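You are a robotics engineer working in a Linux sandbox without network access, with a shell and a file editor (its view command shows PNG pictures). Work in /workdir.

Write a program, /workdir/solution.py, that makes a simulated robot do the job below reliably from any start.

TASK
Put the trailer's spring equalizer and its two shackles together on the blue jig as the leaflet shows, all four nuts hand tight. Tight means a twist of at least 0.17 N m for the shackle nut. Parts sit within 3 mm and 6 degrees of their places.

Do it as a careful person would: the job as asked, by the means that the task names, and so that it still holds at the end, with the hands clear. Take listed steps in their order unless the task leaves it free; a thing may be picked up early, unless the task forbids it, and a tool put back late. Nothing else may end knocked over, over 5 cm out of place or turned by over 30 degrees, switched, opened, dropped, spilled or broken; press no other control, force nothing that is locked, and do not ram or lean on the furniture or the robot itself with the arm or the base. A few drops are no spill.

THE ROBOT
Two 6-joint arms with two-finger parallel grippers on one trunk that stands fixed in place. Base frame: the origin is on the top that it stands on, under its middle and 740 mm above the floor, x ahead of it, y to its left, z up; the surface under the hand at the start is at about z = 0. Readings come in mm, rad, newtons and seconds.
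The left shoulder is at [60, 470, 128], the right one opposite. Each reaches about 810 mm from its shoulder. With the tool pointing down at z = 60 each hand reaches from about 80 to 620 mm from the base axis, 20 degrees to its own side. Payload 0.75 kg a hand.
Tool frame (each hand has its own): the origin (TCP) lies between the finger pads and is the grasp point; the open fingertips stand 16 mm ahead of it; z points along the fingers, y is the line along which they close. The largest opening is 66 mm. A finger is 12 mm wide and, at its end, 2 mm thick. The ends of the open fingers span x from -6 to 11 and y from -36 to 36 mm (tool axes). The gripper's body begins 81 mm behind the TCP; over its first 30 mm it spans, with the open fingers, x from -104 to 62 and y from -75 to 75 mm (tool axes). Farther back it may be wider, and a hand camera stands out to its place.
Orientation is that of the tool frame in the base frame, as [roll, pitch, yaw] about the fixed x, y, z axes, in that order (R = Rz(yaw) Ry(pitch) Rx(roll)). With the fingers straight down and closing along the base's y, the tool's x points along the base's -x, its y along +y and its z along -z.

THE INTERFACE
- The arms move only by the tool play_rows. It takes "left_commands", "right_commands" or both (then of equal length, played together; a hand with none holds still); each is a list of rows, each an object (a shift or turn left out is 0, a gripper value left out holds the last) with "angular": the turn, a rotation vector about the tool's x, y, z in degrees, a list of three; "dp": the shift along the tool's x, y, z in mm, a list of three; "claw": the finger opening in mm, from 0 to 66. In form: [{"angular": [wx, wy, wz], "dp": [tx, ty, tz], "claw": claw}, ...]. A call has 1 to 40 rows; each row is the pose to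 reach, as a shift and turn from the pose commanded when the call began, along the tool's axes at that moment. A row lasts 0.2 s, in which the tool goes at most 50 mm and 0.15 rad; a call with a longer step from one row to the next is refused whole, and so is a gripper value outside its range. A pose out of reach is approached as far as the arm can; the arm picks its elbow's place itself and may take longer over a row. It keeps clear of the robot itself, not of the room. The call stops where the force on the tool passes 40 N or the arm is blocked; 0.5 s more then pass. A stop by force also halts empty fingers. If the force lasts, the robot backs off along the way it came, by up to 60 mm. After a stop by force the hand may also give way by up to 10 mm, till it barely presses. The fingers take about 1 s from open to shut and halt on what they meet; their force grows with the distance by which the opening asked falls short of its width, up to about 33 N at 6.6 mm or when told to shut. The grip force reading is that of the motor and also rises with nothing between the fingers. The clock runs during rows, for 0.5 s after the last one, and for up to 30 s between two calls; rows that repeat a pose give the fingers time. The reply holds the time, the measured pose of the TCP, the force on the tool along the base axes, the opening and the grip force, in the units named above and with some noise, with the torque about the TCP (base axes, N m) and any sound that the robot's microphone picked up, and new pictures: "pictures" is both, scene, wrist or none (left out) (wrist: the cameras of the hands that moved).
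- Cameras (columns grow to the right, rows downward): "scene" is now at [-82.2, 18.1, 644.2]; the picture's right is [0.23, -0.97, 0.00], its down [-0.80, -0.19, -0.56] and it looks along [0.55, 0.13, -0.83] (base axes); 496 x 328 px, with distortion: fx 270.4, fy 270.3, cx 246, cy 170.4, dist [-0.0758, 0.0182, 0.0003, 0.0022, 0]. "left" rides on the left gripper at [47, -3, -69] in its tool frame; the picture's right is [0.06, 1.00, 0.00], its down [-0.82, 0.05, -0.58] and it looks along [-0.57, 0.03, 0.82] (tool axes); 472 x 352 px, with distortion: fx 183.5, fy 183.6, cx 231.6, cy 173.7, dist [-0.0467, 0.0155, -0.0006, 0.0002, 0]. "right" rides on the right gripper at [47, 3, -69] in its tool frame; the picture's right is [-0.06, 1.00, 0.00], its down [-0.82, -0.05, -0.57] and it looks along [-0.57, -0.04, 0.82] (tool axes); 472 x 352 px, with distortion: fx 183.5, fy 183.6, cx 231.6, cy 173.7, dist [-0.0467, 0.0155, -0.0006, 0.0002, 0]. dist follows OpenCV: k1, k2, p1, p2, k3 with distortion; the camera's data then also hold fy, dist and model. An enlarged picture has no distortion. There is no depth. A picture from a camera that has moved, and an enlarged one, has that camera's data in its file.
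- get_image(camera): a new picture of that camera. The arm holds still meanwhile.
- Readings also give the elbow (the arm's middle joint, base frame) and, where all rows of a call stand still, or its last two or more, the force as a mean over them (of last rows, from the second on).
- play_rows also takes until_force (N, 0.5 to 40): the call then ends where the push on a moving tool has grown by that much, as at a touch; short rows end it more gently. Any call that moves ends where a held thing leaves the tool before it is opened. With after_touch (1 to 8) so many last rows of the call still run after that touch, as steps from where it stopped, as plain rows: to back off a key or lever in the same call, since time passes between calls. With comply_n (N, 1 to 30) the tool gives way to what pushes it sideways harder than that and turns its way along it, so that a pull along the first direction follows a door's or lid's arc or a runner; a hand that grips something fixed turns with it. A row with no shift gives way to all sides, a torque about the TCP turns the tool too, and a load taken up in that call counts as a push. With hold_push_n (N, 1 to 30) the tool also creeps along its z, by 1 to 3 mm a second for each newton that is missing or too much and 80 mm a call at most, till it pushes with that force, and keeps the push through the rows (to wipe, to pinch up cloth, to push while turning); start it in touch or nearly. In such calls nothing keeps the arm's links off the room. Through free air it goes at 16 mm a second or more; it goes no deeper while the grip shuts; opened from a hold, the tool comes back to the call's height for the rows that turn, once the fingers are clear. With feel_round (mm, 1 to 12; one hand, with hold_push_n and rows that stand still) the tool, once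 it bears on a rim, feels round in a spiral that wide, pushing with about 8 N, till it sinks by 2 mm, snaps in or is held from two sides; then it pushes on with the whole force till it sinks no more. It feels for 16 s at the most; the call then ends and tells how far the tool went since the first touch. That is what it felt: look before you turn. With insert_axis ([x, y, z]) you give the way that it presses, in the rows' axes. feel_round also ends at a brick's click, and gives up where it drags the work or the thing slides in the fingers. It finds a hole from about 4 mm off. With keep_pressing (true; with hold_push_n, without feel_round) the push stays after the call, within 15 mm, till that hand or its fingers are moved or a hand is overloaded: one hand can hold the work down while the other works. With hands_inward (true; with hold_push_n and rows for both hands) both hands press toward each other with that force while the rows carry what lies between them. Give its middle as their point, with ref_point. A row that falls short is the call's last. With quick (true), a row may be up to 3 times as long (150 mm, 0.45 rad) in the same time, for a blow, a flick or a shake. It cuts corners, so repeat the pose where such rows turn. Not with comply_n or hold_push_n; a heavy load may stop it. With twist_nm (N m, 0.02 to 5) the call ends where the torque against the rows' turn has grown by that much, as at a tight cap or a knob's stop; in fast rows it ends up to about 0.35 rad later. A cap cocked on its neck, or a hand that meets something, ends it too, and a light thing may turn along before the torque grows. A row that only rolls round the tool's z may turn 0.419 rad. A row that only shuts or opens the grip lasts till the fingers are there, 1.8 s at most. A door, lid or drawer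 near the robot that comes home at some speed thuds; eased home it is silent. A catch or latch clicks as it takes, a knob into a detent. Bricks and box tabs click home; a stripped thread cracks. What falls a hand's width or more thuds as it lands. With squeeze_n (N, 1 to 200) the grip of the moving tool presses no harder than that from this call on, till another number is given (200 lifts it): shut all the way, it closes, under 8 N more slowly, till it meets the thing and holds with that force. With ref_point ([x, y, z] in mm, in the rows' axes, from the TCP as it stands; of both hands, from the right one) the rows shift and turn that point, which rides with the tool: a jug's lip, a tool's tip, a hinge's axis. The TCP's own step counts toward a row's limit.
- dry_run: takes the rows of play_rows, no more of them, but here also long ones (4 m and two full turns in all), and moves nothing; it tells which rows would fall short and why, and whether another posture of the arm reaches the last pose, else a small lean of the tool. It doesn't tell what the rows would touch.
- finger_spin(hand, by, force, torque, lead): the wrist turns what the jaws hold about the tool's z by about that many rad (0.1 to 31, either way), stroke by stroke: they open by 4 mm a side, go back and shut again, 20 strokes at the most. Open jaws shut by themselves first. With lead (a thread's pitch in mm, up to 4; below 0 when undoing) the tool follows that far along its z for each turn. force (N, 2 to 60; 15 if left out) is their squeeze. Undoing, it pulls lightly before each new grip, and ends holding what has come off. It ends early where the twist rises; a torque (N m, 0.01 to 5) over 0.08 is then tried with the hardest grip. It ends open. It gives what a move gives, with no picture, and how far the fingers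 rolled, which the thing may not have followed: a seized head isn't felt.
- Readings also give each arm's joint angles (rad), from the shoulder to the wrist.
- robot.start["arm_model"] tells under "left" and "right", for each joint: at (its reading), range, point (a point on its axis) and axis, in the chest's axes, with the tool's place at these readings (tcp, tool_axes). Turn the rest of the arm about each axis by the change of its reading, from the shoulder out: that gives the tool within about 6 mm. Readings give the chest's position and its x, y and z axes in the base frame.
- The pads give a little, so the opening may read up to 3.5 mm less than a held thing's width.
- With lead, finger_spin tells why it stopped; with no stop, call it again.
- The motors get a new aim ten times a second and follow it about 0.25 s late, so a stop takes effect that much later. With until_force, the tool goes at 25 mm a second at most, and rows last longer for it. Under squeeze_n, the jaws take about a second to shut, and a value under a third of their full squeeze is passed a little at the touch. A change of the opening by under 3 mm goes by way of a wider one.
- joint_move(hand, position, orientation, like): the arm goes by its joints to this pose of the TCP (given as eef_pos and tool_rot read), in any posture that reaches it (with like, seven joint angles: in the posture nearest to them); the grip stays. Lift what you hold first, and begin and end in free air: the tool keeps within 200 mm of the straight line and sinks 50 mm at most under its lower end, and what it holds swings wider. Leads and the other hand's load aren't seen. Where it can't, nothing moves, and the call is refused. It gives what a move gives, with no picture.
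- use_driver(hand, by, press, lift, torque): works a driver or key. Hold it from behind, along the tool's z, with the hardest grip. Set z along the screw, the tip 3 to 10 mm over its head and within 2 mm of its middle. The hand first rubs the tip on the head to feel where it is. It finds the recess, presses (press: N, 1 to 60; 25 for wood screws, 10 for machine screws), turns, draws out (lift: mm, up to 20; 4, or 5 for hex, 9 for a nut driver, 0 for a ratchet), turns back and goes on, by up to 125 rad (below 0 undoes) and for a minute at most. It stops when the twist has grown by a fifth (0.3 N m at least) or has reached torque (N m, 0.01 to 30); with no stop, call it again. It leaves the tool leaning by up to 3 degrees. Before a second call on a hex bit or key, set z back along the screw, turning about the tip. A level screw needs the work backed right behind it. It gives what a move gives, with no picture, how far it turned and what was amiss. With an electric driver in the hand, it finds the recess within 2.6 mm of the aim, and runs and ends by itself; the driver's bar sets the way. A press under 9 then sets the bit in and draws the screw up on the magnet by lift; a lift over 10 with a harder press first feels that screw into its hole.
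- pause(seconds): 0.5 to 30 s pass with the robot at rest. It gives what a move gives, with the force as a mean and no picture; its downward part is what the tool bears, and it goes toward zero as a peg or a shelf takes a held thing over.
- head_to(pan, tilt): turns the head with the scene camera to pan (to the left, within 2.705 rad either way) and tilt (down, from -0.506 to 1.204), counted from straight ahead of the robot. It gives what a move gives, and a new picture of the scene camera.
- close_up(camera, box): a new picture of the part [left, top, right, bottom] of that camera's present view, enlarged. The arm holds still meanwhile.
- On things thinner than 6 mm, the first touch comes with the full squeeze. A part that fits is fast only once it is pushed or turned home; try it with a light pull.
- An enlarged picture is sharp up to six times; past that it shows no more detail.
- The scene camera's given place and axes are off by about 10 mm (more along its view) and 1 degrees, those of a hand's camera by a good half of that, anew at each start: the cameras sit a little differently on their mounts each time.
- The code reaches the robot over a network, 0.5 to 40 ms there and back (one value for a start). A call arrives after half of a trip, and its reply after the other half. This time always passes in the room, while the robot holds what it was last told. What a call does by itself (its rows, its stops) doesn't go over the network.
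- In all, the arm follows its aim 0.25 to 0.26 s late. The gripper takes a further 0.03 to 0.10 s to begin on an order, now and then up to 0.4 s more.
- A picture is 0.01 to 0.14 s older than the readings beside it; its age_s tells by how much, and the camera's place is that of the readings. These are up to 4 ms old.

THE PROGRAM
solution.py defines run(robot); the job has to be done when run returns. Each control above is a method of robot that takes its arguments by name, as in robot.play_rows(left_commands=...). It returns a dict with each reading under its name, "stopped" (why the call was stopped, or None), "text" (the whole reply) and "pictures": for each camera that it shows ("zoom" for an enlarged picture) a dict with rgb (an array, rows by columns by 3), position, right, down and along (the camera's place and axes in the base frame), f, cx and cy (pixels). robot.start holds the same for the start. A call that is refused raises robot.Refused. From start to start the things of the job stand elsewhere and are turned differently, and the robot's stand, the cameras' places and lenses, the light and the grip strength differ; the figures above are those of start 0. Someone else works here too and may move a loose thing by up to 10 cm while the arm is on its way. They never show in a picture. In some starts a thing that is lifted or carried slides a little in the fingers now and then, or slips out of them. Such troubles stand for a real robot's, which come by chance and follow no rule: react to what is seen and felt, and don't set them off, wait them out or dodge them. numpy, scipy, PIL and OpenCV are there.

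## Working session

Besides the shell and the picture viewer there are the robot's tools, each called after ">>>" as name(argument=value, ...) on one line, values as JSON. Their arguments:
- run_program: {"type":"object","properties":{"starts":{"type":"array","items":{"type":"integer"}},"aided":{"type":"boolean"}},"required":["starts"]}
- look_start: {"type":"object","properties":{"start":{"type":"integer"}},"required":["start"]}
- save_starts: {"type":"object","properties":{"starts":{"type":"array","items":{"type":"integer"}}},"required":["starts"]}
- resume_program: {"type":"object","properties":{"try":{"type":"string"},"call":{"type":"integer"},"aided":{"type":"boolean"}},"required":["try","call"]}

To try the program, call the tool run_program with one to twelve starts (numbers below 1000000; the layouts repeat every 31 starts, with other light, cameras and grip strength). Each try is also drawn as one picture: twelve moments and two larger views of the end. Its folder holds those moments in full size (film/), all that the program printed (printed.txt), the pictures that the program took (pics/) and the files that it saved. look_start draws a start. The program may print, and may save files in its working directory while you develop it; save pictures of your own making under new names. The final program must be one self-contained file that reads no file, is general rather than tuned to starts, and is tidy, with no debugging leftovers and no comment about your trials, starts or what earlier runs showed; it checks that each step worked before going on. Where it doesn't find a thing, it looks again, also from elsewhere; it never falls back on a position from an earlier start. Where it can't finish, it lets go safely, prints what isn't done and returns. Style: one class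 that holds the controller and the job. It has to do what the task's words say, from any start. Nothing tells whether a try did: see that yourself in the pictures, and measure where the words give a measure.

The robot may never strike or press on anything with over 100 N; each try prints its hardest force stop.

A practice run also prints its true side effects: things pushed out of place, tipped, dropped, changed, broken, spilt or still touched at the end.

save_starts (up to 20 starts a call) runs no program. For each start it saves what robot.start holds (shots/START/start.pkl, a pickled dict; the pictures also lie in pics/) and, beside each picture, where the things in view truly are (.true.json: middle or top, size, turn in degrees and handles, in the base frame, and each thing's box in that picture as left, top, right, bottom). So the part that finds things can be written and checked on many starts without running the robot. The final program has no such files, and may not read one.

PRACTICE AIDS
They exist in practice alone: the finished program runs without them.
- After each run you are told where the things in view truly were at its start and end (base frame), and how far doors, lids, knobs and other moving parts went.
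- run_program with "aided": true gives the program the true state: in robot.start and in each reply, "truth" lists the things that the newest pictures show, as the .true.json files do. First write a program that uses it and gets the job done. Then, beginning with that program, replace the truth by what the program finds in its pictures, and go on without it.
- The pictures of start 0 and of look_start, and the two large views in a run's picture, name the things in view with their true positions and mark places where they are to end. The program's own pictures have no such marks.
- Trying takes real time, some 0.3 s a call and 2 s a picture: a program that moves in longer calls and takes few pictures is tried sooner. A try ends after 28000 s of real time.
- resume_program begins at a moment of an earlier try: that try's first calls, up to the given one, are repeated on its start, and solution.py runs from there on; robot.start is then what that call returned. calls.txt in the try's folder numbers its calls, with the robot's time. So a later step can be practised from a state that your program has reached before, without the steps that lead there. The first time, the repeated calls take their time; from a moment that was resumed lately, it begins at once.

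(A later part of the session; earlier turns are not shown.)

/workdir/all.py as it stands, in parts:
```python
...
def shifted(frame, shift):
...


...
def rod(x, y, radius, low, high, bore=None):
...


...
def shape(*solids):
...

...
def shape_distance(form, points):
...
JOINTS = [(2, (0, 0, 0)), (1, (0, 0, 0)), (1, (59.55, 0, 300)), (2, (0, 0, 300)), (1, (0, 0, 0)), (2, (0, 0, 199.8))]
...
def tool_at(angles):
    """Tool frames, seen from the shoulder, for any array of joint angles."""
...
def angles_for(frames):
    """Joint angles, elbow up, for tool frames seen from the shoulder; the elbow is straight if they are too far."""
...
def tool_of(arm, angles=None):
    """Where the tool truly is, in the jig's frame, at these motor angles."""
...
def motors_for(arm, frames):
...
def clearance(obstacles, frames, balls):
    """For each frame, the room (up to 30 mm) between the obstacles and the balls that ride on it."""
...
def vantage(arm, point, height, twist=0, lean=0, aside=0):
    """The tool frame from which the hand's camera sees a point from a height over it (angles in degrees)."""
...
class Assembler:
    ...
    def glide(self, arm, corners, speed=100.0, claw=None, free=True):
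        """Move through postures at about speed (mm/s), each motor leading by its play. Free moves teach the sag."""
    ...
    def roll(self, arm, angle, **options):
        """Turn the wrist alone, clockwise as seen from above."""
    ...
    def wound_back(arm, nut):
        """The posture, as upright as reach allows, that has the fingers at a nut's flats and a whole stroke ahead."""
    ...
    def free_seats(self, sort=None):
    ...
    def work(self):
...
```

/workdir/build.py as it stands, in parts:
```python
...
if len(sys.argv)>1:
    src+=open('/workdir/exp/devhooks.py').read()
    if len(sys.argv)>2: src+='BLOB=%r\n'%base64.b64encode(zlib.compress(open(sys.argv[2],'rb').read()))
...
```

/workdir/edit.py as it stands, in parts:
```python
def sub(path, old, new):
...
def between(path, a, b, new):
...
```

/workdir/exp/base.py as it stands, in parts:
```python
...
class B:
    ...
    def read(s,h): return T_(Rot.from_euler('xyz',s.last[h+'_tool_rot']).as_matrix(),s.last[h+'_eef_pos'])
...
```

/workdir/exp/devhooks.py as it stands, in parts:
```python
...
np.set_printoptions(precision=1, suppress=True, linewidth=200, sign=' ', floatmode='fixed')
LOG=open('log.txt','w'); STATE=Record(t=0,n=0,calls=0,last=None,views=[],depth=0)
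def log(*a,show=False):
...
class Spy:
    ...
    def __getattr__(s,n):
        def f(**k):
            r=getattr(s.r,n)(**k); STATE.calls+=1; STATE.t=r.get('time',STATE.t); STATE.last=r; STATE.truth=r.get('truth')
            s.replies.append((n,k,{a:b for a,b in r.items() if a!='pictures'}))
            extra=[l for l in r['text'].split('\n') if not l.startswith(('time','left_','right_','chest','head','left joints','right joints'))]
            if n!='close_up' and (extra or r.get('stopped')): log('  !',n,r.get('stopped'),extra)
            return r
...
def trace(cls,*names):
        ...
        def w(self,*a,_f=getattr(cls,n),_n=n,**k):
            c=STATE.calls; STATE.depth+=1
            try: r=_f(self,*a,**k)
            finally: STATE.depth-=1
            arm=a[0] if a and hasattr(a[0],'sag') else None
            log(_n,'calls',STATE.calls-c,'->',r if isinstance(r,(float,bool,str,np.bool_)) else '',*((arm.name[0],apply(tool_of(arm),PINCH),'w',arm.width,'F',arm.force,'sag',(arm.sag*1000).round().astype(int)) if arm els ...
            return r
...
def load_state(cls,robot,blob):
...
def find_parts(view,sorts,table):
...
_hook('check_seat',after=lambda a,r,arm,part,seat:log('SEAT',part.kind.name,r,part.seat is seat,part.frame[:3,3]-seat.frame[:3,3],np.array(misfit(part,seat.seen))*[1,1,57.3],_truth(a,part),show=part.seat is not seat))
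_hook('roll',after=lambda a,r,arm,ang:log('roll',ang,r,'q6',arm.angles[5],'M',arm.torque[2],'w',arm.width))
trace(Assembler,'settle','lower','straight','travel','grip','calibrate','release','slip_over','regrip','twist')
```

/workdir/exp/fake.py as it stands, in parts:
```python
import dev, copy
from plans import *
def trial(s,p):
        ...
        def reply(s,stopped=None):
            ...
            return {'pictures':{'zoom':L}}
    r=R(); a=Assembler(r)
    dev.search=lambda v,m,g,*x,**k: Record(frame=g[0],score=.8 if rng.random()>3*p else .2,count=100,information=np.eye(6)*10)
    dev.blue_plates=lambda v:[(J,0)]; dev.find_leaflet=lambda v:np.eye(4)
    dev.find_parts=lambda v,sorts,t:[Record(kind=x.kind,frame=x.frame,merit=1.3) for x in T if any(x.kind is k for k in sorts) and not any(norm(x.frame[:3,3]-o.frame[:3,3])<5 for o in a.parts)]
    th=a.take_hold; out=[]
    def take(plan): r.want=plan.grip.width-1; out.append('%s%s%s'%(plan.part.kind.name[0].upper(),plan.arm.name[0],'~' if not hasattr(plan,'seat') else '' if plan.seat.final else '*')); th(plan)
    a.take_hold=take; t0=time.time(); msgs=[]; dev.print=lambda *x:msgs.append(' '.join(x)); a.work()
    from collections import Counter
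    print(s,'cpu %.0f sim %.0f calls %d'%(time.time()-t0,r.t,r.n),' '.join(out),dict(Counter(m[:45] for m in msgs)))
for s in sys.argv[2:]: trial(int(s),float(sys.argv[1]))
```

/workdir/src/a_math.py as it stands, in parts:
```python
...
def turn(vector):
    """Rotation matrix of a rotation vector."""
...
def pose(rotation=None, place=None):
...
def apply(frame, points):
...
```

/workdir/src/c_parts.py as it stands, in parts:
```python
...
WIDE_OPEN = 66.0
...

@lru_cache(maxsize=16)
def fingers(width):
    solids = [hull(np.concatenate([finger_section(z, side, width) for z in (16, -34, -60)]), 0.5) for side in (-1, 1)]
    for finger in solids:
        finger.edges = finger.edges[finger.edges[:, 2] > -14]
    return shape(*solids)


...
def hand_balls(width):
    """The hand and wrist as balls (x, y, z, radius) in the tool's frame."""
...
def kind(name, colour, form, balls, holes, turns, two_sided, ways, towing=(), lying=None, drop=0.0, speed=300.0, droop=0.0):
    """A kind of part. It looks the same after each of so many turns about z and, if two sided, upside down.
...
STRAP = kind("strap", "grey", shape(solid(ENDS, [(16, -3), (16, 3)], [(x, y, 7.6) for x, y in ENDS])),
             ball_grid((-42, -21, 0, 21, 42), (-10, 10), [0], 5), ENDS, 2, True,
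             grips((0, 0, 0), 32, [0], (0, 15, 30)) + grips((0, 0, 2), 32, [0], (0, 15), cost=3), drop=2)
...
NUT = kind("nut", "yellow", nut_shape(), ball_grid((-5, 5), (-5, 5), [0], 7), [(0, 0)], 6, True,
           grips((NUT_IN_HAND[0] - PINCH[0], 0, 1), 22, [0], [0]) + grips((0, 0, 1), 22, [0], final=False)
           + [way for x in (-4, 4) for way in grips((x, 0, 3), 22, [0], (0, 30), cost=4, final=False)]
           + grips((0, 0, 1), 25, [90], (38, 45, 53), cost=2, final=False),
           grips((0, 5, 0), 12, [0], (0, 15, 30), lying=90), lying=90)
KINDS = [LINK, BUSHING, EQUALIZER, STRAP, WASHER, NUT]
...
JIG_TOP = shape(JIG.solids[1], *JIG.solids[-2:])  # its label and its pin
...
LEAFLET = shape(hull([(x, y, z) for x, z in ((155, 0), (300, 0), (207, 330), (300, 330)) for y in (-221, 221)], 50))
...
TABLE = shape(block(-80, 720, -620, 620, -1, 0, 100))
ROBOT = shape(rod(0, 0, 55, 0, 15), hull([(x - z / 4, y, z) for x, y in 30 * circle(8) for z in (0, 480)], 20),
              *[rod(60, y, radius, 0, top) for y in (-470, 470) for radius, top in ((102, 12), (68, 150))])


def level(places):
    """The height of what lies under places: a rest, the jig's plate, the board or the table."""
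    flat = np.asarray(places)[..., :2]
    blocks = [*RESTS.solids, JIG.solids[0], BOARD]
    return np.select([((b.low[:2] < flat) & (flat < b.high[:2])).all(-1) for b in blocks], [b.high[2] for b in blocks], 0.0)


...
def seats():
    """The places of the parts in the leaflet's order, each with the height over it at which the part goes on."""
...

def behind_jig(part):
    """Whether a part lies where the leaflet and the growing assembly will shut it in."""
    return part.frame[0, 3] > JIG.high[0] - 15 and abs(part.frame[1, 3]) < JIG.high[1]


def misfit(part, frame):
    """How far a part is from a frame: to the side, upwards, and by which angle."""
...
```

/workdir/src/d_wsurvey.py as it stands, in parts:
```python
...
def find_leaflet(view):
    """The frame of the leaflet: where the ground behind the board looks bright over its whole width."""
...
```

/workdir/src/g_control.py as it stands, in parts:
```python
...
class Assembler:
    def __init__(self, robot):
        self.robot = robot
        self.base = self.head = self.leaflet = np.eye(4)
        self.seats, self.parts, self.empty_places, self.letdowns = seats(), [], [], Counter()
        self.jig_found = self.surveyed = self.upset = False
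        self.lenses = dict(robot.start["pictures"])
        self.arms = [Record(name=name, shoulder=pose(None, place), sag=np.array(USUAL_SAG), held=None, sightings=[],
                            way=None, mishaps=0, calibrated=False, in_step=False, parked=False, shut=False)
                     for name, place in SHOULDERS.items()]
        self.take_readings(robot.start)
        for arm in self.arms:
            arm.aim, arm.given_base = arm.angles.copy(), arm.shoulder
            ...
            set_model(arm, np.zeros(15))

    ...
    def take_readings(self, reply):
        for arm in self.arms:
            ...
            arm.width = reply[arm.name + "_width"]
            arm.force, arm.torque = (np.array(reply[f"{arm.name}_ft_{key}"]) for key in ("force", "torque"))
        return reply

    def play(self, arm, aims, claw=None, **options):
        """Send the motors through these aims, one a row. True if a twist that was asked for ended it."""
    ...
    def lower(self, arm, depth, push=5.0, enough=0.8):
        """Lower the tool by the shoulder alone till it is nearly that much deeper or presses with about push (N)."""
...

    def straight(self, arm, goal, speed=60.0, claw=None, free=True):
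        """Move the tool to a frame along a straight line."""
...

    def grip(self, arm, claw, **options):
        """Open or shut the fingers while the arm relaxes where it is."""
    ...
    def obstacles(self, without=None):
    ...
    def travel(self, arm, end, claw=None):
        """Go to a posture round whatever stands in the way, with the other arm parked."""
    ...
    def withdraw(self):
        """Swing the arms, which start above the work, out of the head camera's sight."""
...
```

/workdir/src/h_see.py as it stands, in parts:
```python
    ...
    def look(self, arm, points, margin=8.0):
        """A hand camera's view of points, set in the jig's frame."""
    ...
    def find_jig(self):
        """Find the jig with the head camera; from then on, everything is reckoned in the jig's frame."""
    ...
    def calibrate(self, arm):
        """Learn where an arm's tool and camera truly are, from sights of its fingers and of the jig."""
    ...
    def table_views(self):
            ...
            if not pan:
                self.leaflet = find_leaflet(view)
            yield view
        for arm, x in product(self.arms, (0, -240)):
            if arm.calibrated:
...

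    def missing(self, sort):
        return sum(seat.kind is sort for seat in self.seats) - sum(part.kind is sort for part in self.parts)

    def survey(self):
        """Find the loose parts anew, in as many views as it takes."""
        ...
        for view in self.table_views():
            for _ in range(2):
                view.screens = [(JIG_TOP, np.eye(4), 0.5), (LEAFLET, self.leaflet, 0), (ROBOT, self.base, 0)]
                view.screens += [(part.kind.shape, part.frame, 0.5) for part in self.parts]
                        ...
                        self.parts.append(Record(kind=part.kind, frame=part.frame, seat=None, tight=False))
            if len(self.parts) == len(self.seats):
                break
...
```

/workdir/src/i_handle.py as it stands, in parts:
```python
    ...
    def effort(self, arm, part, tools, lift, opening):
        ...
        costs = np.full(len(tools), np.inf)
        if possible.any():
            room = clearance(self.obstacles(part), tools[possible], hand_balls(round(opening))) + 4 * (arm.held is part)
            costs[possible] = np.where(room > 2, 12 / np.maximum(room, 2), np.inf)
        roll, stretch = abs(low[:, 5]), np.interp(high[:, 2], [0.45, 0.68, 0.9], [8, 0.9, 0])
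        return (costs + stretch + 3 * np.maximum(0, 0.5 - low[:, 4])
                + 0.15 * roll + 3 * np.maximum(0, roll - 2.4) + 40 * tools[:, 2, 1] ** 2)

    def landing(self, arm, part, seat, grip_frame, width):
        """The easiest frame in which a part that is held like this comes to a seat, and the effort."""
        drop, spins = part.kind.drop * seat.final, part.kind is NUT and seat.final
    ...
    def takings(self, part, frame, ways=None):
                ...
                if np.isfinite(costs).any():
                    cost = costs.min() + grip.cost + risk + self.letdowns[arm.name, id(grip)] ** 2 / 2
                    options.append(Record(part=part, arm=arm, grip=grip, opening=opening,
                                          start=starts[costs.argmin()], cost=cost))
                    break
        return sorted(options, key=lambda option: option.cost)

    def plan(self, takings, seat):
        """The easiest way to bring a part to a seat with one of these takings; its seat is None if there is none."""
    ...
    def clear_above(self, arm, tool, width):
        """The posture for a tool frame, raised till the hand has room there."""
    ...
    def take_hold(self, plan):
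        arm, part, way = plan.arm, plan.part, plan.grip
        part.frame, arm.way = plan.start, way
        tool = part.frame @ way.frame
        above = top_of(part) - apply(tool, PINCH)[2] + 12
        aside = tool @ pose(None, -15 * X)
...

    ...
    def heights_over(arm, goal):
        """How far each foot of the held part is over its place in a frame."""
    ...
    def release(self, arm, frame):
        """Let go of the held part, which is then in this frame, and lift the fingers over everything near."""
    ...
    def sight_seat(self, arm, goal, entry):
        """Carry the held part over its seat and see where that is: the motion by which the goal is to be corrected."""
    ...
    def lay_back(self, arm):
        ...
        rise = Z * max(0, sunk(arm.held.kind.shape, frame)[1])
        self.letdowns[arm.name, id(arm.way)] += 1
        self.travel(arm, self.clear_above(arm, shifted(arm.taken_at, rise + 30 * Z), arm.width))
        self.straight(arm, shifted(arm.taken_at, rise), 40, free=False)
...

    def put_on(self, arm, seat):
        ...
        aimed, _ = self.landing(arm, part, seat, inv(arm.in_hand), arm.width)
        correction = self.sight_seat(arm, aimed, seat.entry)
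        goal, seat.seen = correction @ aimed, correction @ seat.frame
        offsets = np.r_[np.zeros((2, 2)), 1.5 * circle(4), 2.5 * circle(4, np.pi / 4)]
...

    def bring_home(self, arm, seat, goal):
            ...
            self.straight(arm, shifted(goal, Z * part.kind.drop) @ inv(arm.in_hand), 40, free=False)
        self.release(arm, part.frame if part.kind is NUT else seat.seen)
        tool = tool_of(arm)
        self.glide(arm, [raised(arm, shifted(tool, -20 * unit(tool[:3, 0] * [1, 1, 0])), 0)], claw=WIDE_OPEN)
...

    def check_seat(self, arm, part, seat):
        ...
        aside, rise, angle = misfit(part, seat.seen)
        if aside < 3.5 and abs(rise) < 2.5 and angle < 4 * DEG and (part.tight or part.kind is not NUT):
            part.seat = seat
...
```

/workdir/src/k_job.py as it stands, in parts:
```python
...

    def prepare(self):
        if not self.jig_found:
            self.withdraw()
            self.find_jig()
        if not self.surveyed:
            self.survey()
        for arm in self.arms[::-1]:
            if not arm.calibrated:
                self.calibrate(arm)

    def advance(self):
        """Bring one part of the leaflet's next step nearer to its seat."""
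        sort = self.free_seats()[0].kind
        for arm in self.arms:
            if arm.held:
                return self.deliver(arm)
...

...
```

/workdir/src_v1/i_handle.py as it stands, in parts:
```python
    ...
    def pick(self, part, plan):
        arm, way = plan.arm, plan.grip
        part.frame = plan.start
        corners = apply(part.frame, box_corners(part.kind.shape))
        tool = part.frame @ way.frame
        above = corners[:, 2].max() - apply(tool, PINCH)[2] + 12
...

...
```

```bash
cd /workdir && cat > /tmp/e.py <<'EOF'
from edit import *
# fingers keep their whole outline for screening
between('src/c_parts.py','''    for finger in solids:
        finger.edges''','@lru_cache(maxsize=16)\ndef hand_balls','''    form = shape(*solids)
    tips = form.edges[:, 2] > -14
    form.edges, form.creased = form.edges[tips], form.creased[tips]
    return form


''')
sub('src/c_parts.py','''

def level(places)''','''
ROBOT_MARGIN = shape(rod(0, 0, 75, 35, 55), *[rod(60, y, 135, 35, 55) for y in (-470, 470)])  # the arms may refuse to enter


def level(places)''')
sub('src/c_parts.py','''(68, 150))])

ROBOT_MARGIN''','''(68, 150))])
ROBOT_MARGIN''')
sub('src/c_parts.py','''def behind_jig(''','''def coincide(part, other):
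    """Whether a part takes up much of the same room as another."""
    rim = apply(inv(other.frame) @ part.frame, part.kind.shape.edges[::3, :3])
    return np.mean(shape_distance(other.kind.shape, rim) < 2.5) > 0.3


def behind_jig(''')
between('src/h_see.py','''        for arm, x in product(self.arms, (0, -240)):''','    def missing','''        for arm, y, x in product(self.arms, (70, 290), (90, -90, -270)):
            if arm.calibrated:
                spot = np.array([x, np.sign(arm.base[1, 3]) * y, 0])
                self.travel(arm, self.clear_above(arm, vantage(arm, spot * [0.85, 1, 1], 290), WIDE_OPEN), WIDE_OPEN)
                yield self.look(arm, spot, 135)

''')
sub('src/h_see.py','''                self.leaflet = find_leaflet(view)
''','''                self.leaflet = find_leaflet(view)
            view.screens = []
''')
between('src/h_see.py','''            for _ in range(2):
                view.screens = [(JIG_TOP''','''            if len(self.parts) ==''','''            fixed = view.screens + [(JIG_TOP, np.eye(4), 0.5), (LEAFLET, self.leaflet, 0), (ROBOT, self.base, 0)]
            known = None
            while known != len(self.parts):
                known, view.screens = len(self.parts), fixed + [(p.kind.shape, p.frame, 0.5) for p in self.parts]
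                found = find_parts(view, [sort for sort in KINDS if self.missing(sort)], (TABLE, self.base))
                for part in found:
                    part.merit -= 0.15 * sum(norm(part.frame[:3, 3] - place) < 15 for place in self.empty_places)
                for part in sorted(found, key=lambda option: -option.merit):
                    if part.merit > 0.8 and self.missing(part.kind) and not any(coincide(part, p) for p in self.parts):
                        self.parts.append(Record(kind=part.kind, frame=part.frame, seat=None, tight=False))
''')
between('src/k_job.py','    def prepare','    def advance','''    def prepare(self):
        """Find the jig and the loose parts and calibrate the arms, as far as that is due."""
        if not self.jig_found:
            self.withdraw()
            self.find_jig()
            self.survey()
        for arm in self.arms[::-1]:
            if not arm.calibrated:
                self.calibrate(arm)
                self.base = pose(self.base, np.mean([(a.base @ inv(a.shoulder))[:3, 3] for a in self.arms], axis=0))
                self.surveyed &= len(self.parts) == len(self.seats)
        if not self.surveyed:
            self.survey()

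''')
# letdowns by tool frame
sub('src/a_math.py','from collections import Counter\n','')
sub('src/g_control.py','self.seats, self.parts, self.empty_places, self.letdowns = seats(), [], [], Counter()','self.seats, self.parts, self.empty_places = seats(), [], []')
sub('src/g_control.py','''                            way=None, mishaps=0, calibrated=False, in_step=False, parked=False, shut=False)
''','''                            sought=np.eye(4), letdowns=[], mishaps=0,
                            calibrated=False, in_step=False, parked=False, shut=False)
''')
between('src/i_handle.py','''        if possible.any():
            room''','''        roll, stretch''','''        if possible.any():
            balls = hand_balls(round(opening))
            room = clearance(self.obstacles(part), tools[possible], balls) + 4 * (arm.held is part)
            crowding = np.clip(4 - clearance([(ROBOT_MARGIN, self.base)], tools[possible], balls), 0, 12)
            costs[possible] = np.where(room > 2, 12 / np.maximum(room, 2) + crowding / 2, np.inf)
        for failed in arm.letdowns:
            unlike = 3 - np.sum(tools[:, :3, :3] * failed[:3, :3], axis=(1, 2))
            costs += 2.5 * np.exp(-4 * unlike) * (norm(tools[:, :3, 3] - failed[:3, 3], axis=1) < 30)
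''')
between('src/i_handle.py','''                    cost = costs.min() + grip.cost + risk''','''                    break
        return sorted''','''                    options.append(Record(part=part, arm=arm, grip=grip, opening=opening,
                                          start=starts[costs.argmin()], cost=costs.min() + grip.cost + risk))
''')
sub('src/i_handle.py','''        part.frame, arm.way = plan.start, way
        tool = part.frame @ way.frame
''','''        part.frame = plan.start
        tool = arm.sought = part.frame @ way.frame
''')
sub('src/i_handle.py','        self.letdowns[arm.name, id(arm.way)] += 1\n','        arm.letdowns.append(arm.taken_at)\n')
sub('src/i_handle.py','''        correction = self.sight_seat(arm, aimed, seat.entry)
''','''        arm.sought = aimed @ inv(arm.in_hand)
        correction = self.sight_seat(arm, aimed, seat.entry)
''')
sub('src/k_job.py','self.letdowns[arm.name, id(arm.way)] += 1','arm.letdowns.append(arm.sought)')
# strap
sub('src/g_control.py','''    def straight(self''','''    def jiggle(self, arm):
        """Shake the fingertips by a few mm to all sides with the wrist, while the shoulder keeps pressing."""
        hand, legs = pose(None, JOINTS[5][1]), np.arange(12)
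        tips = np.c_[np.cos(3.8 * legs), np.sin(3.8 * legs), np.sin(1.1 * legs)] * (0.011 + legs[:, None] / 1500)
        frames = tool_at(arm.aim) @ inv(hand) @ [pose(turn(tip)) for tip in [*tips, 0 * Z]] @ hand
        self.play(arm, np.repeat(angles_for(frames), 2, axis=0))

    def straight(self''')
sub('src/i_handle.py','''        self.release(arm, part.frame if part.kind is NUT else seat.seen)
''','''        for _ in range(2 * (part.kind is STRAP)):  # it may catch where the bolts' threads end
            self.lower(arm, self.heights_over(arm, goal).mean(), 3, enough=3)
            if self.heights_over(arm, goal).mean() < 3:
                break
            self.jiggle(arm)
        self.release(arm, part.frame if part.kind is NUT else seat.seen)
''')
sub('src/i_handle.py','''        if aside < 3.5 and abs(rise) < 2.5 and''','''        rise = (rise + misfit(part, seat.frame)[1]) / 2
        if aside < 3.5 and abs(rise) < 2.8 and''')
sub('src/g_control.py','''            arm.force, arm.torque = (np.array(reply[f"{arm.name}_ft_{key}"]) for key in ("force", "torque"))
''','''            arm.torque = -rotation[:, 2] @ reply[arm.name + "_ft_torque"]
''')
import re
for f in ('src/j_nuts.py','exp/devhooks.py'):
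    s=open(f).read().replace('arm.torque[2]','arm.torque').replace("'F',arm.force","'F',np.array(STATE.F.get(arm.name,0))").replace('STATE.last=r;',"STATE.last=r; STATE.F.update({k:r[k+'_ft_force'] for k in('left','right') if k+'_ft_force' in r});").replace('views=[],depth=0','views=[],depth=0,F={}'); open(f,'w').write(s)
EOF
PYTHONPATH=. python3 /tmp/e.py; python3 build.py; grep -n "ROBOT_MARGIN =" -B3 -A4 src/c_parts.py; sed -i 's/^import dev, copy/import dev, copy\nfrom collections import Counter/; /^    from collections import Counter/d' exp/fake.py; (timeout 560 ./py exp/fake.py 0.003 0 3 14 > /tmp/r1.txt 2>&1 &  timeout 560 ./py exp/plans.py 1 2 3 4 5 6 7 9 11 12 13 15 > /tmp/r2.txt 2>&1; wait; cat /tmp/r1.txt /tmp/r2.txt)
```

```text
151-TABLE = shape(block(-80, 720, -620, 620, -1, 0, 100))
152-ROBOT = shape(rod(0, 0, 55, 0, 15), hull([(x - z / 4, y, z) for x, y in 30 * circle(8) for z in (0, 480)], 20),
153-              *[rod(60, y, radius, 0, top) for y in (-470, 470) for radius, top in ((102, 12), (68, 150))])
154:ROBOT_MARGIN = shape(rod(0, 0, 75, 35, 55), *[rod(60, y, 135, 35, 55) for y in (-470, 470)])  # the arms may refuse to enter
155-
156-
157-def level(places):
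158-    """The height of what lies under places: a rest, the jig's plate, the board or the table."""
0 cpu 46 sim 977 calls 501 Ll Ll* Ll Br Br Bl Bl Bl El Sr Sr* Sr* Sl Wr Wr Wr Wr* Wl Nr Nr Nr* Nl Nr* Nl Nr* Nl {'Setback: the right arm did not get there (for': 2, 'Setback: the nut has shifted in the fingers.': 1, 'Done: the equalizer and both shackles are tog': 1}
3 cpu 23 sim 922 calls 504 Lr Ll Bl Br Br Bl Bl Br El* Er Sr Sr Wr Wr Wr Wr Nr Nr Nr Nr* Nr {'Setback: the left arm did not get there (forc': 2, 'Setback: the right arm did not get there (for': 2, 'Done: the equalizer and both shackles are tog': 1}
14 cpu 30 sim 870 calls 468 Nr* Lr Ll Br Br Bl Bl Bl El Nr* El* Er Sr Sr Wr Wr Wr Wr Nl Nr Nr Nr Nr* Nl {'Setback: the left arm did not get there (forc': 1, 'Setback: the right arm did not get there (for': 1, 'Done: the equalizer and both shackles are tog': 1}
1 [355 -35] 18s Lr0:1 Ll0:1 Bl15:2 Br15:2 Br0:2 Bl30:3 Bl0:2 El15:7 Sr15:3 Sr0:2 Wr30:6 Wr15:6 Wr0:5 Wr0:5 Nr0:6 Nr0:11
2 [355 -35] 9s Lr0:1 Ll0:1 Br15:2 Bl38:4 Bl30:3 Bl15:2 Bl0:2 El15:7 Sr15:3 Sr0:2 Wr30:6 Wr15:6 Wr0:5 Wr0:5 Nr0:6 Nr0:6
3 [355 -85] 11s Lr0:1 Ll0:1 Bl15:2 Br0:2 Br15:2 Bl45:5 Bl38:5 El8*:4 Er0:3 Sr0:2 Sr0:2 Wr8:5 Wr0:5 Wr0:5 Wr0:5 Nr0:7 Nr15*:19 Nr0:6
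4 [305 -35] 9s Lr15:1 Ll0:1 Bl30:3 Bl30:3 Bl15:2 Bl0:2 Bl45:7 El15:4 Sr15:3 Sr0:2 Wr15:6 Wr8:5 Wr0:5 Wr0:5 Nr0:7 Nr0:10
5 [355 -35] 15s Ll53:8 (arc 16) Ll53:10 (arc 16) Bl38:4 Bl30:3 Bl30:3 Bl15:2 Bl45:7 El15:7 Sr15:3 Sr0:2 Wr30:6 Wr15:6 Wr0:5 Wr0:5 Nr38*:17 Nr0:6 Nl45*:18 Nl0:6
6 [405 -85] 12s Lr0:1 Lr0:1 Br15:2 Br30:3 Br45:4 Bl38:5 Bl15:2 El8*:5 Er8:3 Sr15:2 Sr0:2 Wr15:6 Wr8:5 Wr0:5 Wr0:5 Nr0:7 Nr0:10
7 [405  15] 19s Lr0:1 Ll0:1 Bl15:3 Bl30:3 Bl30:3 Bl0:2 Bl0:2 El15:5 Sr0:2 Sr0*:14 Sl0:7 Wr30:8 Wr8:5 Wr0:5 Wr0*:18 Wl0:10 Nr0:7 Nr0:6
9 [305 -35] 8s Ll15:2 Ll0:1 Br15:3 Br15:3 Bl15:2 Bl0:2 Bl15:3 El15:6 Sr15:3 Sr0:2 Wr15:6 Wr8:5 Wr0:5 Wr0:5 Nr0:7 Nr0:6
11 [355 -35] 7s Lr0:1 Ll0:1 Br15:2 Bl38:4 Bl30:3 Bl15:2 Br53:6 El15*:6 Er8:3 Sr15:3 Sr0:2 Wr30:6 Wr15:6 Wr0:5 Wr0:5 Nl0:6 Nr0:6
12 [355 -35] 9s Ll30:2 Ll0:1 Br15:2 Bl38:4 Bl30:3 Bl15:2 Bl45:9 El15:8 Sr15:3 Sr0:2 Wr30:6 Wr15:6 Wr0:5 Wr0:5 Nl0:6 Nr0:6
13 [355 -35] 7s Ll30:2 Ll0:1 Br15:2 Bl15:2 Bl38:4 Bl30:3 Bl53:7 El8*:5 Er0:4 Sr15:3 Sr0:2 Wr30:6 Wr15:6 Wr0:5 Wr0:5 Nl0:6 Nl0:6
15 [405 -85] 7s Ll45:4 Ll53:6 (arc 16) Br15:2 Br15:2 Br38:4 Bl38:5 Bl45:5 El15*:8 Er0:3 Sr15:2 Sr0:2 Wr15:6 Wr8:5 Wr0:5 Wr0:5 Nr0:6 Nr0:6
```

```bash
cd /workdir && cat > exp/full.py <<'EOF'
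def check_tight(a):
    arm=a.arms[1]; nut=min([p for p in a.parts if p.kind is NUT and p.seat],key=lambda p:p.frame[1,3]-p.frame[0,3])
    tool=tool_of(arm,a.wound_back(arm,nut)+np.eye(6)[5]*np.pi/3); a.travel(arm,a.clear_above(arm,shifted(tool,Z*20),45),45); a.straight(arm,shifted(tool,Z*3))
    for _ in range(3): a.glide(arm,[motors_for(arm,tool)],40)
    a.grip(arm,0); q=arm.angles[5]; out=[]
    for step in [.04]*5+[-.04]*22:
        a.roll(arm,step); out.append('%d:%.2f'%((arm.angles[5]-q)*100,arm.torque))
    log('TIGHT',' '.join(out),show=True); a.grip(arm,40); a.straight(arm,shifted(tool,Z*40))
def run(robot):
    robot=Spy(robot); a=load_state(Assembler,robot,BLOB) if 'BLOB' in globals() else Assembler(robot)
    try:
        a.work()
        if not a.free_seats(): check_tight(a)
    except Exception: log(traceback.format_exc()[-500:],show=True)
    pickle.dump(robot.replies,open('replies.pkl','wb'))
EOF
sed -i "s/'regrip','twist')/'regrip','twist','jiggle')/" exp/devhooks.py; python3 build.py exp/full.py
```

```text
UNDEFINED {'BLOB'}
```

>>> run_program(starts=[39,36,45,34], aided=true)

```text
start 39: the program ran to its end; ended at 1221 s after 797 calls; force stops 1, the hardest at 40 N; side effects: none; picture: runs/025_start39/film.png
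truly, at the start (base frame, mm): black equalizer middle [435.0, 220.0, 31.0], turned -90.0 degrees; two bolt shackle link middle [287.0, 183.0, 51.0], turned 8.0 degrees; shackle strap middle [410.0, -210.0, 22.0], turned -90.0 degrees; two bolt shackle link middle [361.0, 437.0, 12.0], turned 81.0 degrees; shackle strap middle [410.0, -275.0, 22.0], turned -90.0 degrees; bronze bushing middle [130.0, 220.0, 11.0], turned -90.0 degrees; bronze bushing middle [192.0, 39.0, 31.0], turned 179.0 degrees; bronze bushing middle [323.0, 309.0, 31.0], turned 158.0 degrees; bronze bushing middle [61.0, 260.0, 22.0], turned 112.0 degrees; bronze bushing middle [387.0, 102.0, 31.0], turned 22.0 degrees; shackle washer middle [300.0, -200.0, 19.0], turned -90.0 degrees; shackle washer middle [300.0, -255.0, 19.0], turned -90.0 degrees; shackle washer middle [300.0, -310.0, 19.0], turned -90.0 degrees; shackle washer middle [300.0, -365.0, 19.0], turned -90.0 degrees; shackle nut middle [148.0, -26.0, 6.0], turned 99.0 degrees; shackle nut middle [101.0, -113.0, 6.0], turned 159.0 degrees
truly, at the end (base frame, mm): black equalizer middle [385.0, -35.0, 56.0], turned -90.0 degrees; two bolt shackle link middle [332.0, -108.0, 61.0], turned -92.0 degrees; shackle strap middle [332.0, -107.0, 81.0], turned -92.0 degrees; two bolt shackle link middle [331.0, 38.0, 61.0], turned 88.0 degrees; shackle strap middle [332.0, 38.0, 81.0], turned -92.0 degrees; bronze bushing middle [299.0, 39.0, 56.0], turned 117.0 degrees; bronze bushing middle [299.0, -107.0, 56.0], turned 161.0 degrees; bronze bushing middle [405.0, -35.0, 56.0], turned 112.0 degrees; shackle washer middle [364.0, -108.0, 86.0], turned -60.0 degrees; shackle washer middle [299.0, -106.0, 85.0], turned -120.0 degrees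; shackle washer middle [365.0, 37.0, 85.0], turned 88.0 degrees; shackle washer middle [299.0, 39.0, 85.0], turned -46.0 degrees; shackle nut middle [299.0, 39.0, 93.0], turned 149.0 degrees; shackle nut middle [365.0, -109.0, 93.0], turned -101.0 degrees; shackle nut middle [365.0, 37.0, 93.0], turned -11.0 degrees; shackle nut middle [299.0, -107.0, 93.0], turned 28.0 degrees
  87  147.8 Setback: the link has shifted in the fingers.
 222  366.5 Setback: the fingers missed the bushing.
 283  452.7 Setback: the left arm did not get there (stopped in row 4 (left hand): the force on the tool passed its limit at 40 N (the readings are from after the
 761 1189.0 Done: the equalizer and both shackles are together, and all four nuts are tight.
 795 1218.8 TIGHT 1:0.32 5:0.42 8:0.45 12:0.48 16:0.55 16:0.11 12:-0.02 9:-0.13 6:-0.30 3:-0.45 0:-0.42 -5:-0.34 -9:-0.30 -14:-0.23 -17:-0.23 -21:-0.18 -26:-0.14 -30:-0.15 -34:-0.13 -38:-0.11 -42:-0.06 -47:-0.04 -50:-0.08 -55:-0.03 -58:-0.05 -62:-0.06 -66:-0.07

start 36: the program ran to its end; ended at 675 s after 321 calls; force stops 0; side effects: none; picture: runs/025_start36/film.png
truly, at the start (base frame, mm): black equalizer middle [483.0, 282.0, 31.0], turned 37.0 degrees; two bolt shackle link middle [78.0, 315.0, 12.0], turned 162.0 degrees; shackle strap middle [410.0, -210.0, 22.0], turned -90.0 degrees; two bolt shackle link middle [86.0, 93.0, 12.0], turned 178.0 degrees; shackle strap middle [410.0, -275.0, 22.0], turned -90.0 degrees; bronze bushing middle [276.0, 238.0, 31.0], turned 143.0 degrees; bronze bushing middle [173.0, 403.0, 11.0], turned 179.0 degrees; bronze bushing middle [334.0, 334.0, 31.0], turned -4.0 degrees; bronze bushing middle [319.0, 189.0, 31.0], turned 172.0 degrees; bronze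 bushing middle [228.0, 331.0, 31.0], turned -126.0 degrees; shackle washer middle [300.0, -200.0, 19.0], turned -90.0 degrees; shackle washer middle [300.0, -255.0, 19.0], turned -90.0 degrees; shackle washer middle [300.0, -310.0, 19.0], turned -90.0 degrees; shackle washer middle [300.0, -365.0, 19.0], turned -90.0 degrees; shackle nut middle [500.0, -312.0, 11.0], turned 157.0 degrees; shackle nut middle [150.0, -80.0, 11.0], turned 80.0 degrees
truly, at the end (base frame, mm): black equalizer middle [483.0, 282.0, 31.0], turned 37.0 degrees; two bolt shackle link middle [78.0, 315.0, 12.0], turned 162.0 degrees; shackle strap middle [410.0, -210.0, 22.0], turned -90.0 degrees; two bolt shackle link middle [333.0, -108.0, 61.0], turned 91.0 degrees; shackle strap middle [410.0, -275.0, 22.0], turned -90.0 degrees; bronze bushing middle [276.0, 238.0, 31.0], turned 143.0 degrees; bronze bushing middle [173.0, 403.0, 11.0], turned 179.0 degrees; bronze bushing middle [334.0, 334.0, 31.0], turned -4.0 degrees; bronze bushing middle [319.0, 189.0, 31.0], turned 172.0 degrees; bronze bushing middle [228.0, 331.0, 31.0], turned -126.0 degrees; shackle washer middle [300.0, -200.0, 19.0], turned -90.0 degrees; shackle washer middle [300.0, -255.0, 19.0], turned -90.0 degrees; shackle washer middle [300.0, -310.0, 19.0], turned -90.0 degrees; shackle washer middle [300.0, -365.0, 19.0], turned -90.0 degrees; shackle nut middle [500.0, -312.0, 11.0], turned 157.0 degrees; shackle nut middle [150.0, -80.0, 11.0], turned 80.0 degrees
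  86  161.4 Setback: the left arm did not get there (out of reach).
 107  201.1 Setback: the left arm did not get there (out of reach).
 128  240.7 Setback: the left arm did not get there (out of reach).
 149  284.9 Setback: the left arm did not get there (out of reach).
 170  332.6 Setback: the left arm did not get there (out of reach).
 191  376.2 Setback: the left arm did not get there (out of reach).
 212  421.3 Setback: the left arm did not get there (out of reach).
 233  468.3 Setback: the left arm did not get there (out of reach).
 254  515.5 Setback: the left arm did not get there (out of reach).
 275  564.5 Setback: the left arm did not get there (out of reach).
 296  616.1 Setback: the left arm did not get there (out of reach).
 317  663.7 Setback: the left arm did not get there (out of reach).
 321  675.0 Not done: still to be put on are link, bushing, bushing, bushing, bushing, bushing, equalizer, strap, strap, washer, washer, washer, washer, nut, nut,

start 45: the program ran to its end; ended at 1287 s after 835 calls; force stops 1, the hardest at 40 N; side effects: none; picture: runs/025_start45/film.png
truly, at the start (base frame, mm): black equalizer middle [413.0, 357.0, 31.0], turned -111.0 degrees; two bolt shackle link middle [107.0, -97.0, 42.0], turned -31.0 degrees; shackle strap middle [410.0, -210.0, 22.0], turned -90.0 degrees; two bolt shackle link middle [178.0, 281.0, 51.0], turned -4.0 degrees; shackle strap middle [410.0, -275.0, 22.0], turned -90.0 degrees; bronze bushing middle [265.0, 361.0, 31.0], turned 125.0 degrees; bronze bushing middle [541.0, 230.0, 22.0], turned 30.0 degrees; bronze bushing middle [131.0, 196.0, 11.0], turned -90.0 degrees; bronze bushing middle [279.0, 100.0, 31.0], turned -91.0 degrees; bronze bushing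 middle [198.0, 83.0, 31.0], turned 147.0 degrees; shackle washer middle [300.0, -200.0, 19.0], turned -90.0 degrees; shackle washer middle [300.0, -255.0, 19.0], turned -90.0 degrees; shackle washer middle [300.0, -310.0, 19.0], turned -90.0 degrees; shackle washer middle [300.0, -365.0, 19.0], turned -90.0 degrees; shackle nut middle [147.0, -180.0, 6.0], turned 23.0 degrees; shackle nut middle [471.0, -122.0, 15.0], turned 137.0 degrees
truly, at the end (base frame, mm): black equalizer middle [384.0, -35.0, 56.0], turned -90.0 degrees; two bolt shackle link middle [332.0, -108.0, 61.0], turned -92.0 degrees; shackle strap middle [333.0, 38.0, 81.0], turned -92.0 degrees; two bolt shackle link middle [333.0, 38.0, 61.0], turned -92.0 degrees; shackle strap middle [332.0, -108.0, 81.0], turned -91.0 degrees; bronze bushing middle [405.0, -35.0, 56.0], turned 142.0 degrees; bronze bushing middle [365.0, 37.0, 56.0], turned 141.0 degrees; bronze bushing middle [300.0, 39.0, 56.0], turned -87.0 degrees; bronze bushing middle [364.0, -109.0, 56.0], turned -127.0 degrees; bronze bushing middle [298.0, -107.0, 56.0], turned 132.0 degrees; shackle washer middle [298.0, -107.0, 85.0], turned -63.0 degrees; shackle washer middle [364.0, -109.0, 86.0], turned -121.0 degrees; shackle washer middle [300.0, 39.0, 85.0], turned -106.0 degrees; shackle washer middle [365.0, 37.0, 85.0], turned 89.0 degrees; shackle nut middle [365.0, 37.0, 93.0], turned 162.0 degrees; shackle nut middle [299.0, 39.0, 93.0], turned 163.0 degrees
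 257  421.0 Setback: the left arm did not get there (stopped in row 6 (left hand): the force on the tool passed its limit at 40 N (the readings are from after the
 265  436.6 SEAT equalizer True False [-0.2  1.1 43.9] [  1.0  44.7   0.3] true [  29    2  100] -90.0 0
 305  483.4 SEAT equalizer False False [-0.6  0.2 -0.9] [ 0.0  0.0  0.0] true [  33    5  103] -89.0 8
 799 1252.8 Done: the equalizer and both shackles are together, and all four nuts are tight.
 833 1283.8 TIGHT 1:0.27 4:0.38 8:0.39 13:0.36 16:0.36 16:0.02 12:0.02 8:0.03 4:-0.06 1:-0.15 -2:-0.28 -5:-0.41 -9:-0.38 -12:-0.34 -17:-0.32 -22:-0.26 -25:-0.24 -30:-0.15 -34:-0.16 -38:-0.16 -42:-0.10 -46:-0.08 -50:-0.14 -55:-0.02 -59:-0.02 -62:-0.04 -66:-0.06

start 34: the program ran to its end; ended at 435 s after 269 calls; force stops 16, the hardest at 40 N; side effects: eq rocker is still touched; picture: runs/025_start34/film.png
truly, at the start (base frame, mm): black equalizer middle [435.0, 170.0, 31.0], turned -90.0 degrees; two bolt shackle link middle [201.0, -24.0, 51.0], turned 54.0 degrees; shackle strap middle [410.0, -260.0, 22.0], turned -90.0 degrees; two bolt shackle link middle [319.0, 124.0, 51.0], turned 76.0 degrees; shackle strap middle [410.0, -325.0, 22.0], turned -90.0 degrees; bronze bushing middle [425.0, 53.0, 31.0], turned 84.0 degrees; bronze bushing middle [202.0, 62.0, 31.0], turned 22.0 degrees; bronze bushing middle [100.0, 5.0, 22.0], turned 19.0 degrees; bronze bushing middle [502.0, 230.0, 22.0], turned 151.0 degrees; bronze bushing middle [407.0, 291.0, 31.0], turned -109.0 degrees; shackle washer middle [300.0, -250.0, 19.0], turned -90.0 degrees; shackle washer middle [300.0, -305.0, 19.0], turned -90.0 degrees; shackle washer middle [300.0, -360.0, 19.0], turned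 -90.0 degrees; shackle washer middle [300.0, -415.0, 19.0], turned -90.0 degrees; shackle nut middle [188.0, -310.0, 15.0], turned 57.0 degrees; shackle nut middle [178.0, -476.0, 15.0], turned 142.0 degrees
truly, at the end (base frame, mm): black equalizer middle [198.0, -21.0, 62.0], turned -92.0 degrees; two bolt shackle link middle [333.0, -157.0, 61.0], turned 90.0 degrees; shackle strap middle [410.0, -260.0, 22.0], turned -90.0 degrees; two bolt shackle link middle [333.0, -11.0, 61.0], turned 90.0 degrees; shackle strap middle [410.0, -325.0, 22.0], turned -90.0 degrees; bronze bushing middle [300.0, -10.0, 56.0], turned 98.0 degrees; bronze bushing middle [366.0, -157.0, 56.0], turned -21.0 degrees; bronze bushing middle [365.0, -11.0, 56.0], turned -72.0 degrees; bronze bushing middle [405.0, -85.0, 56.0], turned 148.0 degrees; bronze bushing middle [300.0, -157.0, 56.0], turned -108.0 degrees; shackle washer middle [300.0, -250.0, 19.0], turned -90.0 degrees; shackle washer middle [300.0, -305.0, 19.0], turned -90.0 degrees; shackle washer middle [300.0, -360.0, 19.0], turned -90.0 degrees; shackle washer middle [300.0, -415.0, 19.0], turned -90.0 degrees; shackle nut middle [188.0, -310.0, 15.0], turned 57.0 degrees; shackle nut middle [178.0, -476.0, 15.0], turned 142.0 degrees
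 40 N (the readings are from after the
 229  380.1 Setback: the left arm did not get there (stopped in row 4 (left hand): the force on the tool passed its limit at 40 N (the readings are from after the
 233  386.0 Setback: the left arm did not get there (stopped in row 5 (left hand): the force on the tool passed its limit at 40 N (the readings are from after the
 235  388.5 Setback: the left arm did not get there (stopped in row 3 (left hand): the force on the tool passed its limit at 40 N (the readings are from after the
 239  394.8 Setback: the left arm did not get there (stopped in row 8 (left hand): the force on the tool passed its limit at 40 N (the readings are from after the
 243  401.0 Setback: the left arm did not get there (stopped in row 7 (left hand): the force on the tool passed its limit at 40 N (the readings are from after the
 247  406.3 Setback: the left arm did not get there (stopped in row 4 (left hand): the force on the tool passed its limit at 40 N (the readings are from after the
 251  411.8 Setback: the left arm did not get there (stopped in row 4 (left hand): the force on the tool passed its limit at 40 N (the readings are from after the
 253  414.3 Setback: the left arm did not get there (stopped in row 3 (left hand): the force on the tool passed its limit at 40 N (the readings are from after the
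 257  419.9 Setback: the left arm did not get there (stopped in row 4 (left hand): the force on the tool passed its limit at 40 N (the readings are from after the
 259  422.4 Setback: the left arm did not get there (stopped in row 3 (left hand): the force on the tool passed its limit at 40 N (the readings are from after the
 263  427.5 Setback: the left arm did not get there (stopped in row 4 (left hand): the force on the tool passed its limit at 40 N (the readings are from after the
 265  430.0 Setback: the left arm did not get there (stopped in row 3 (left hand): the force on the tool passed its limit at 40 N (the readings are from after the
 267  432.4 Setback: the left arm did not get there (stopped in row 3 (left hand): the force on the tool passed its limit at 40 N (the readings are from after the
 269  434.9 Setback: the left arm did not get there (stopped in row 3 (left hand): the force on the tool passed its limit at 40 N (the readings are from after the
 269  434.9 Not done: the hands could not be drawn back.
 269  434.9 Not done: still to be put on are equalizer, strap, strap, washer, washer, washer, washer, nut, nut, nut, nut.
```

```bash
cd /workdir; ls; ls runs | tail -12; wc -l src/*.py; cat lg
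```

```text
all.py
both
build.py
dev.py
edit.py
exp
lg
mont.py
pics
py
runs
shots
solution.py
src
src_v1
start0
024_start31
024_start32
024_start33
024_start34
024_start35
024_start36
024_start46
024_start8
025_start34
025_start36
025_start39
025_start45
   80 src/a_math.py
  122 src/b_shapes.py
  202 src/c_parts.py
  206 src/d_vision.py
  140 src/d_wsurvey.py
   92 src/e_arm.py
   69 src/f_plan.py
  162 src/g_control.py
  121 src/h_see.py
  373 src/i_handle.py
   68 src/j_nuts.py
  142 src/k_job.py
    4 src/z_run.py
 1781 total
#!/bin/bash
# lg run from to [regex]
awk -v a=$2 -v b=$3 '$1>=a && $1<=b' runs/$1/log.txt | grep -E "${4:-.}" | sed -E 's/ +/ /g; s/\[ /[/g; s/ cpu [0-9.]+//' | cut -c1-${W:-150}
```

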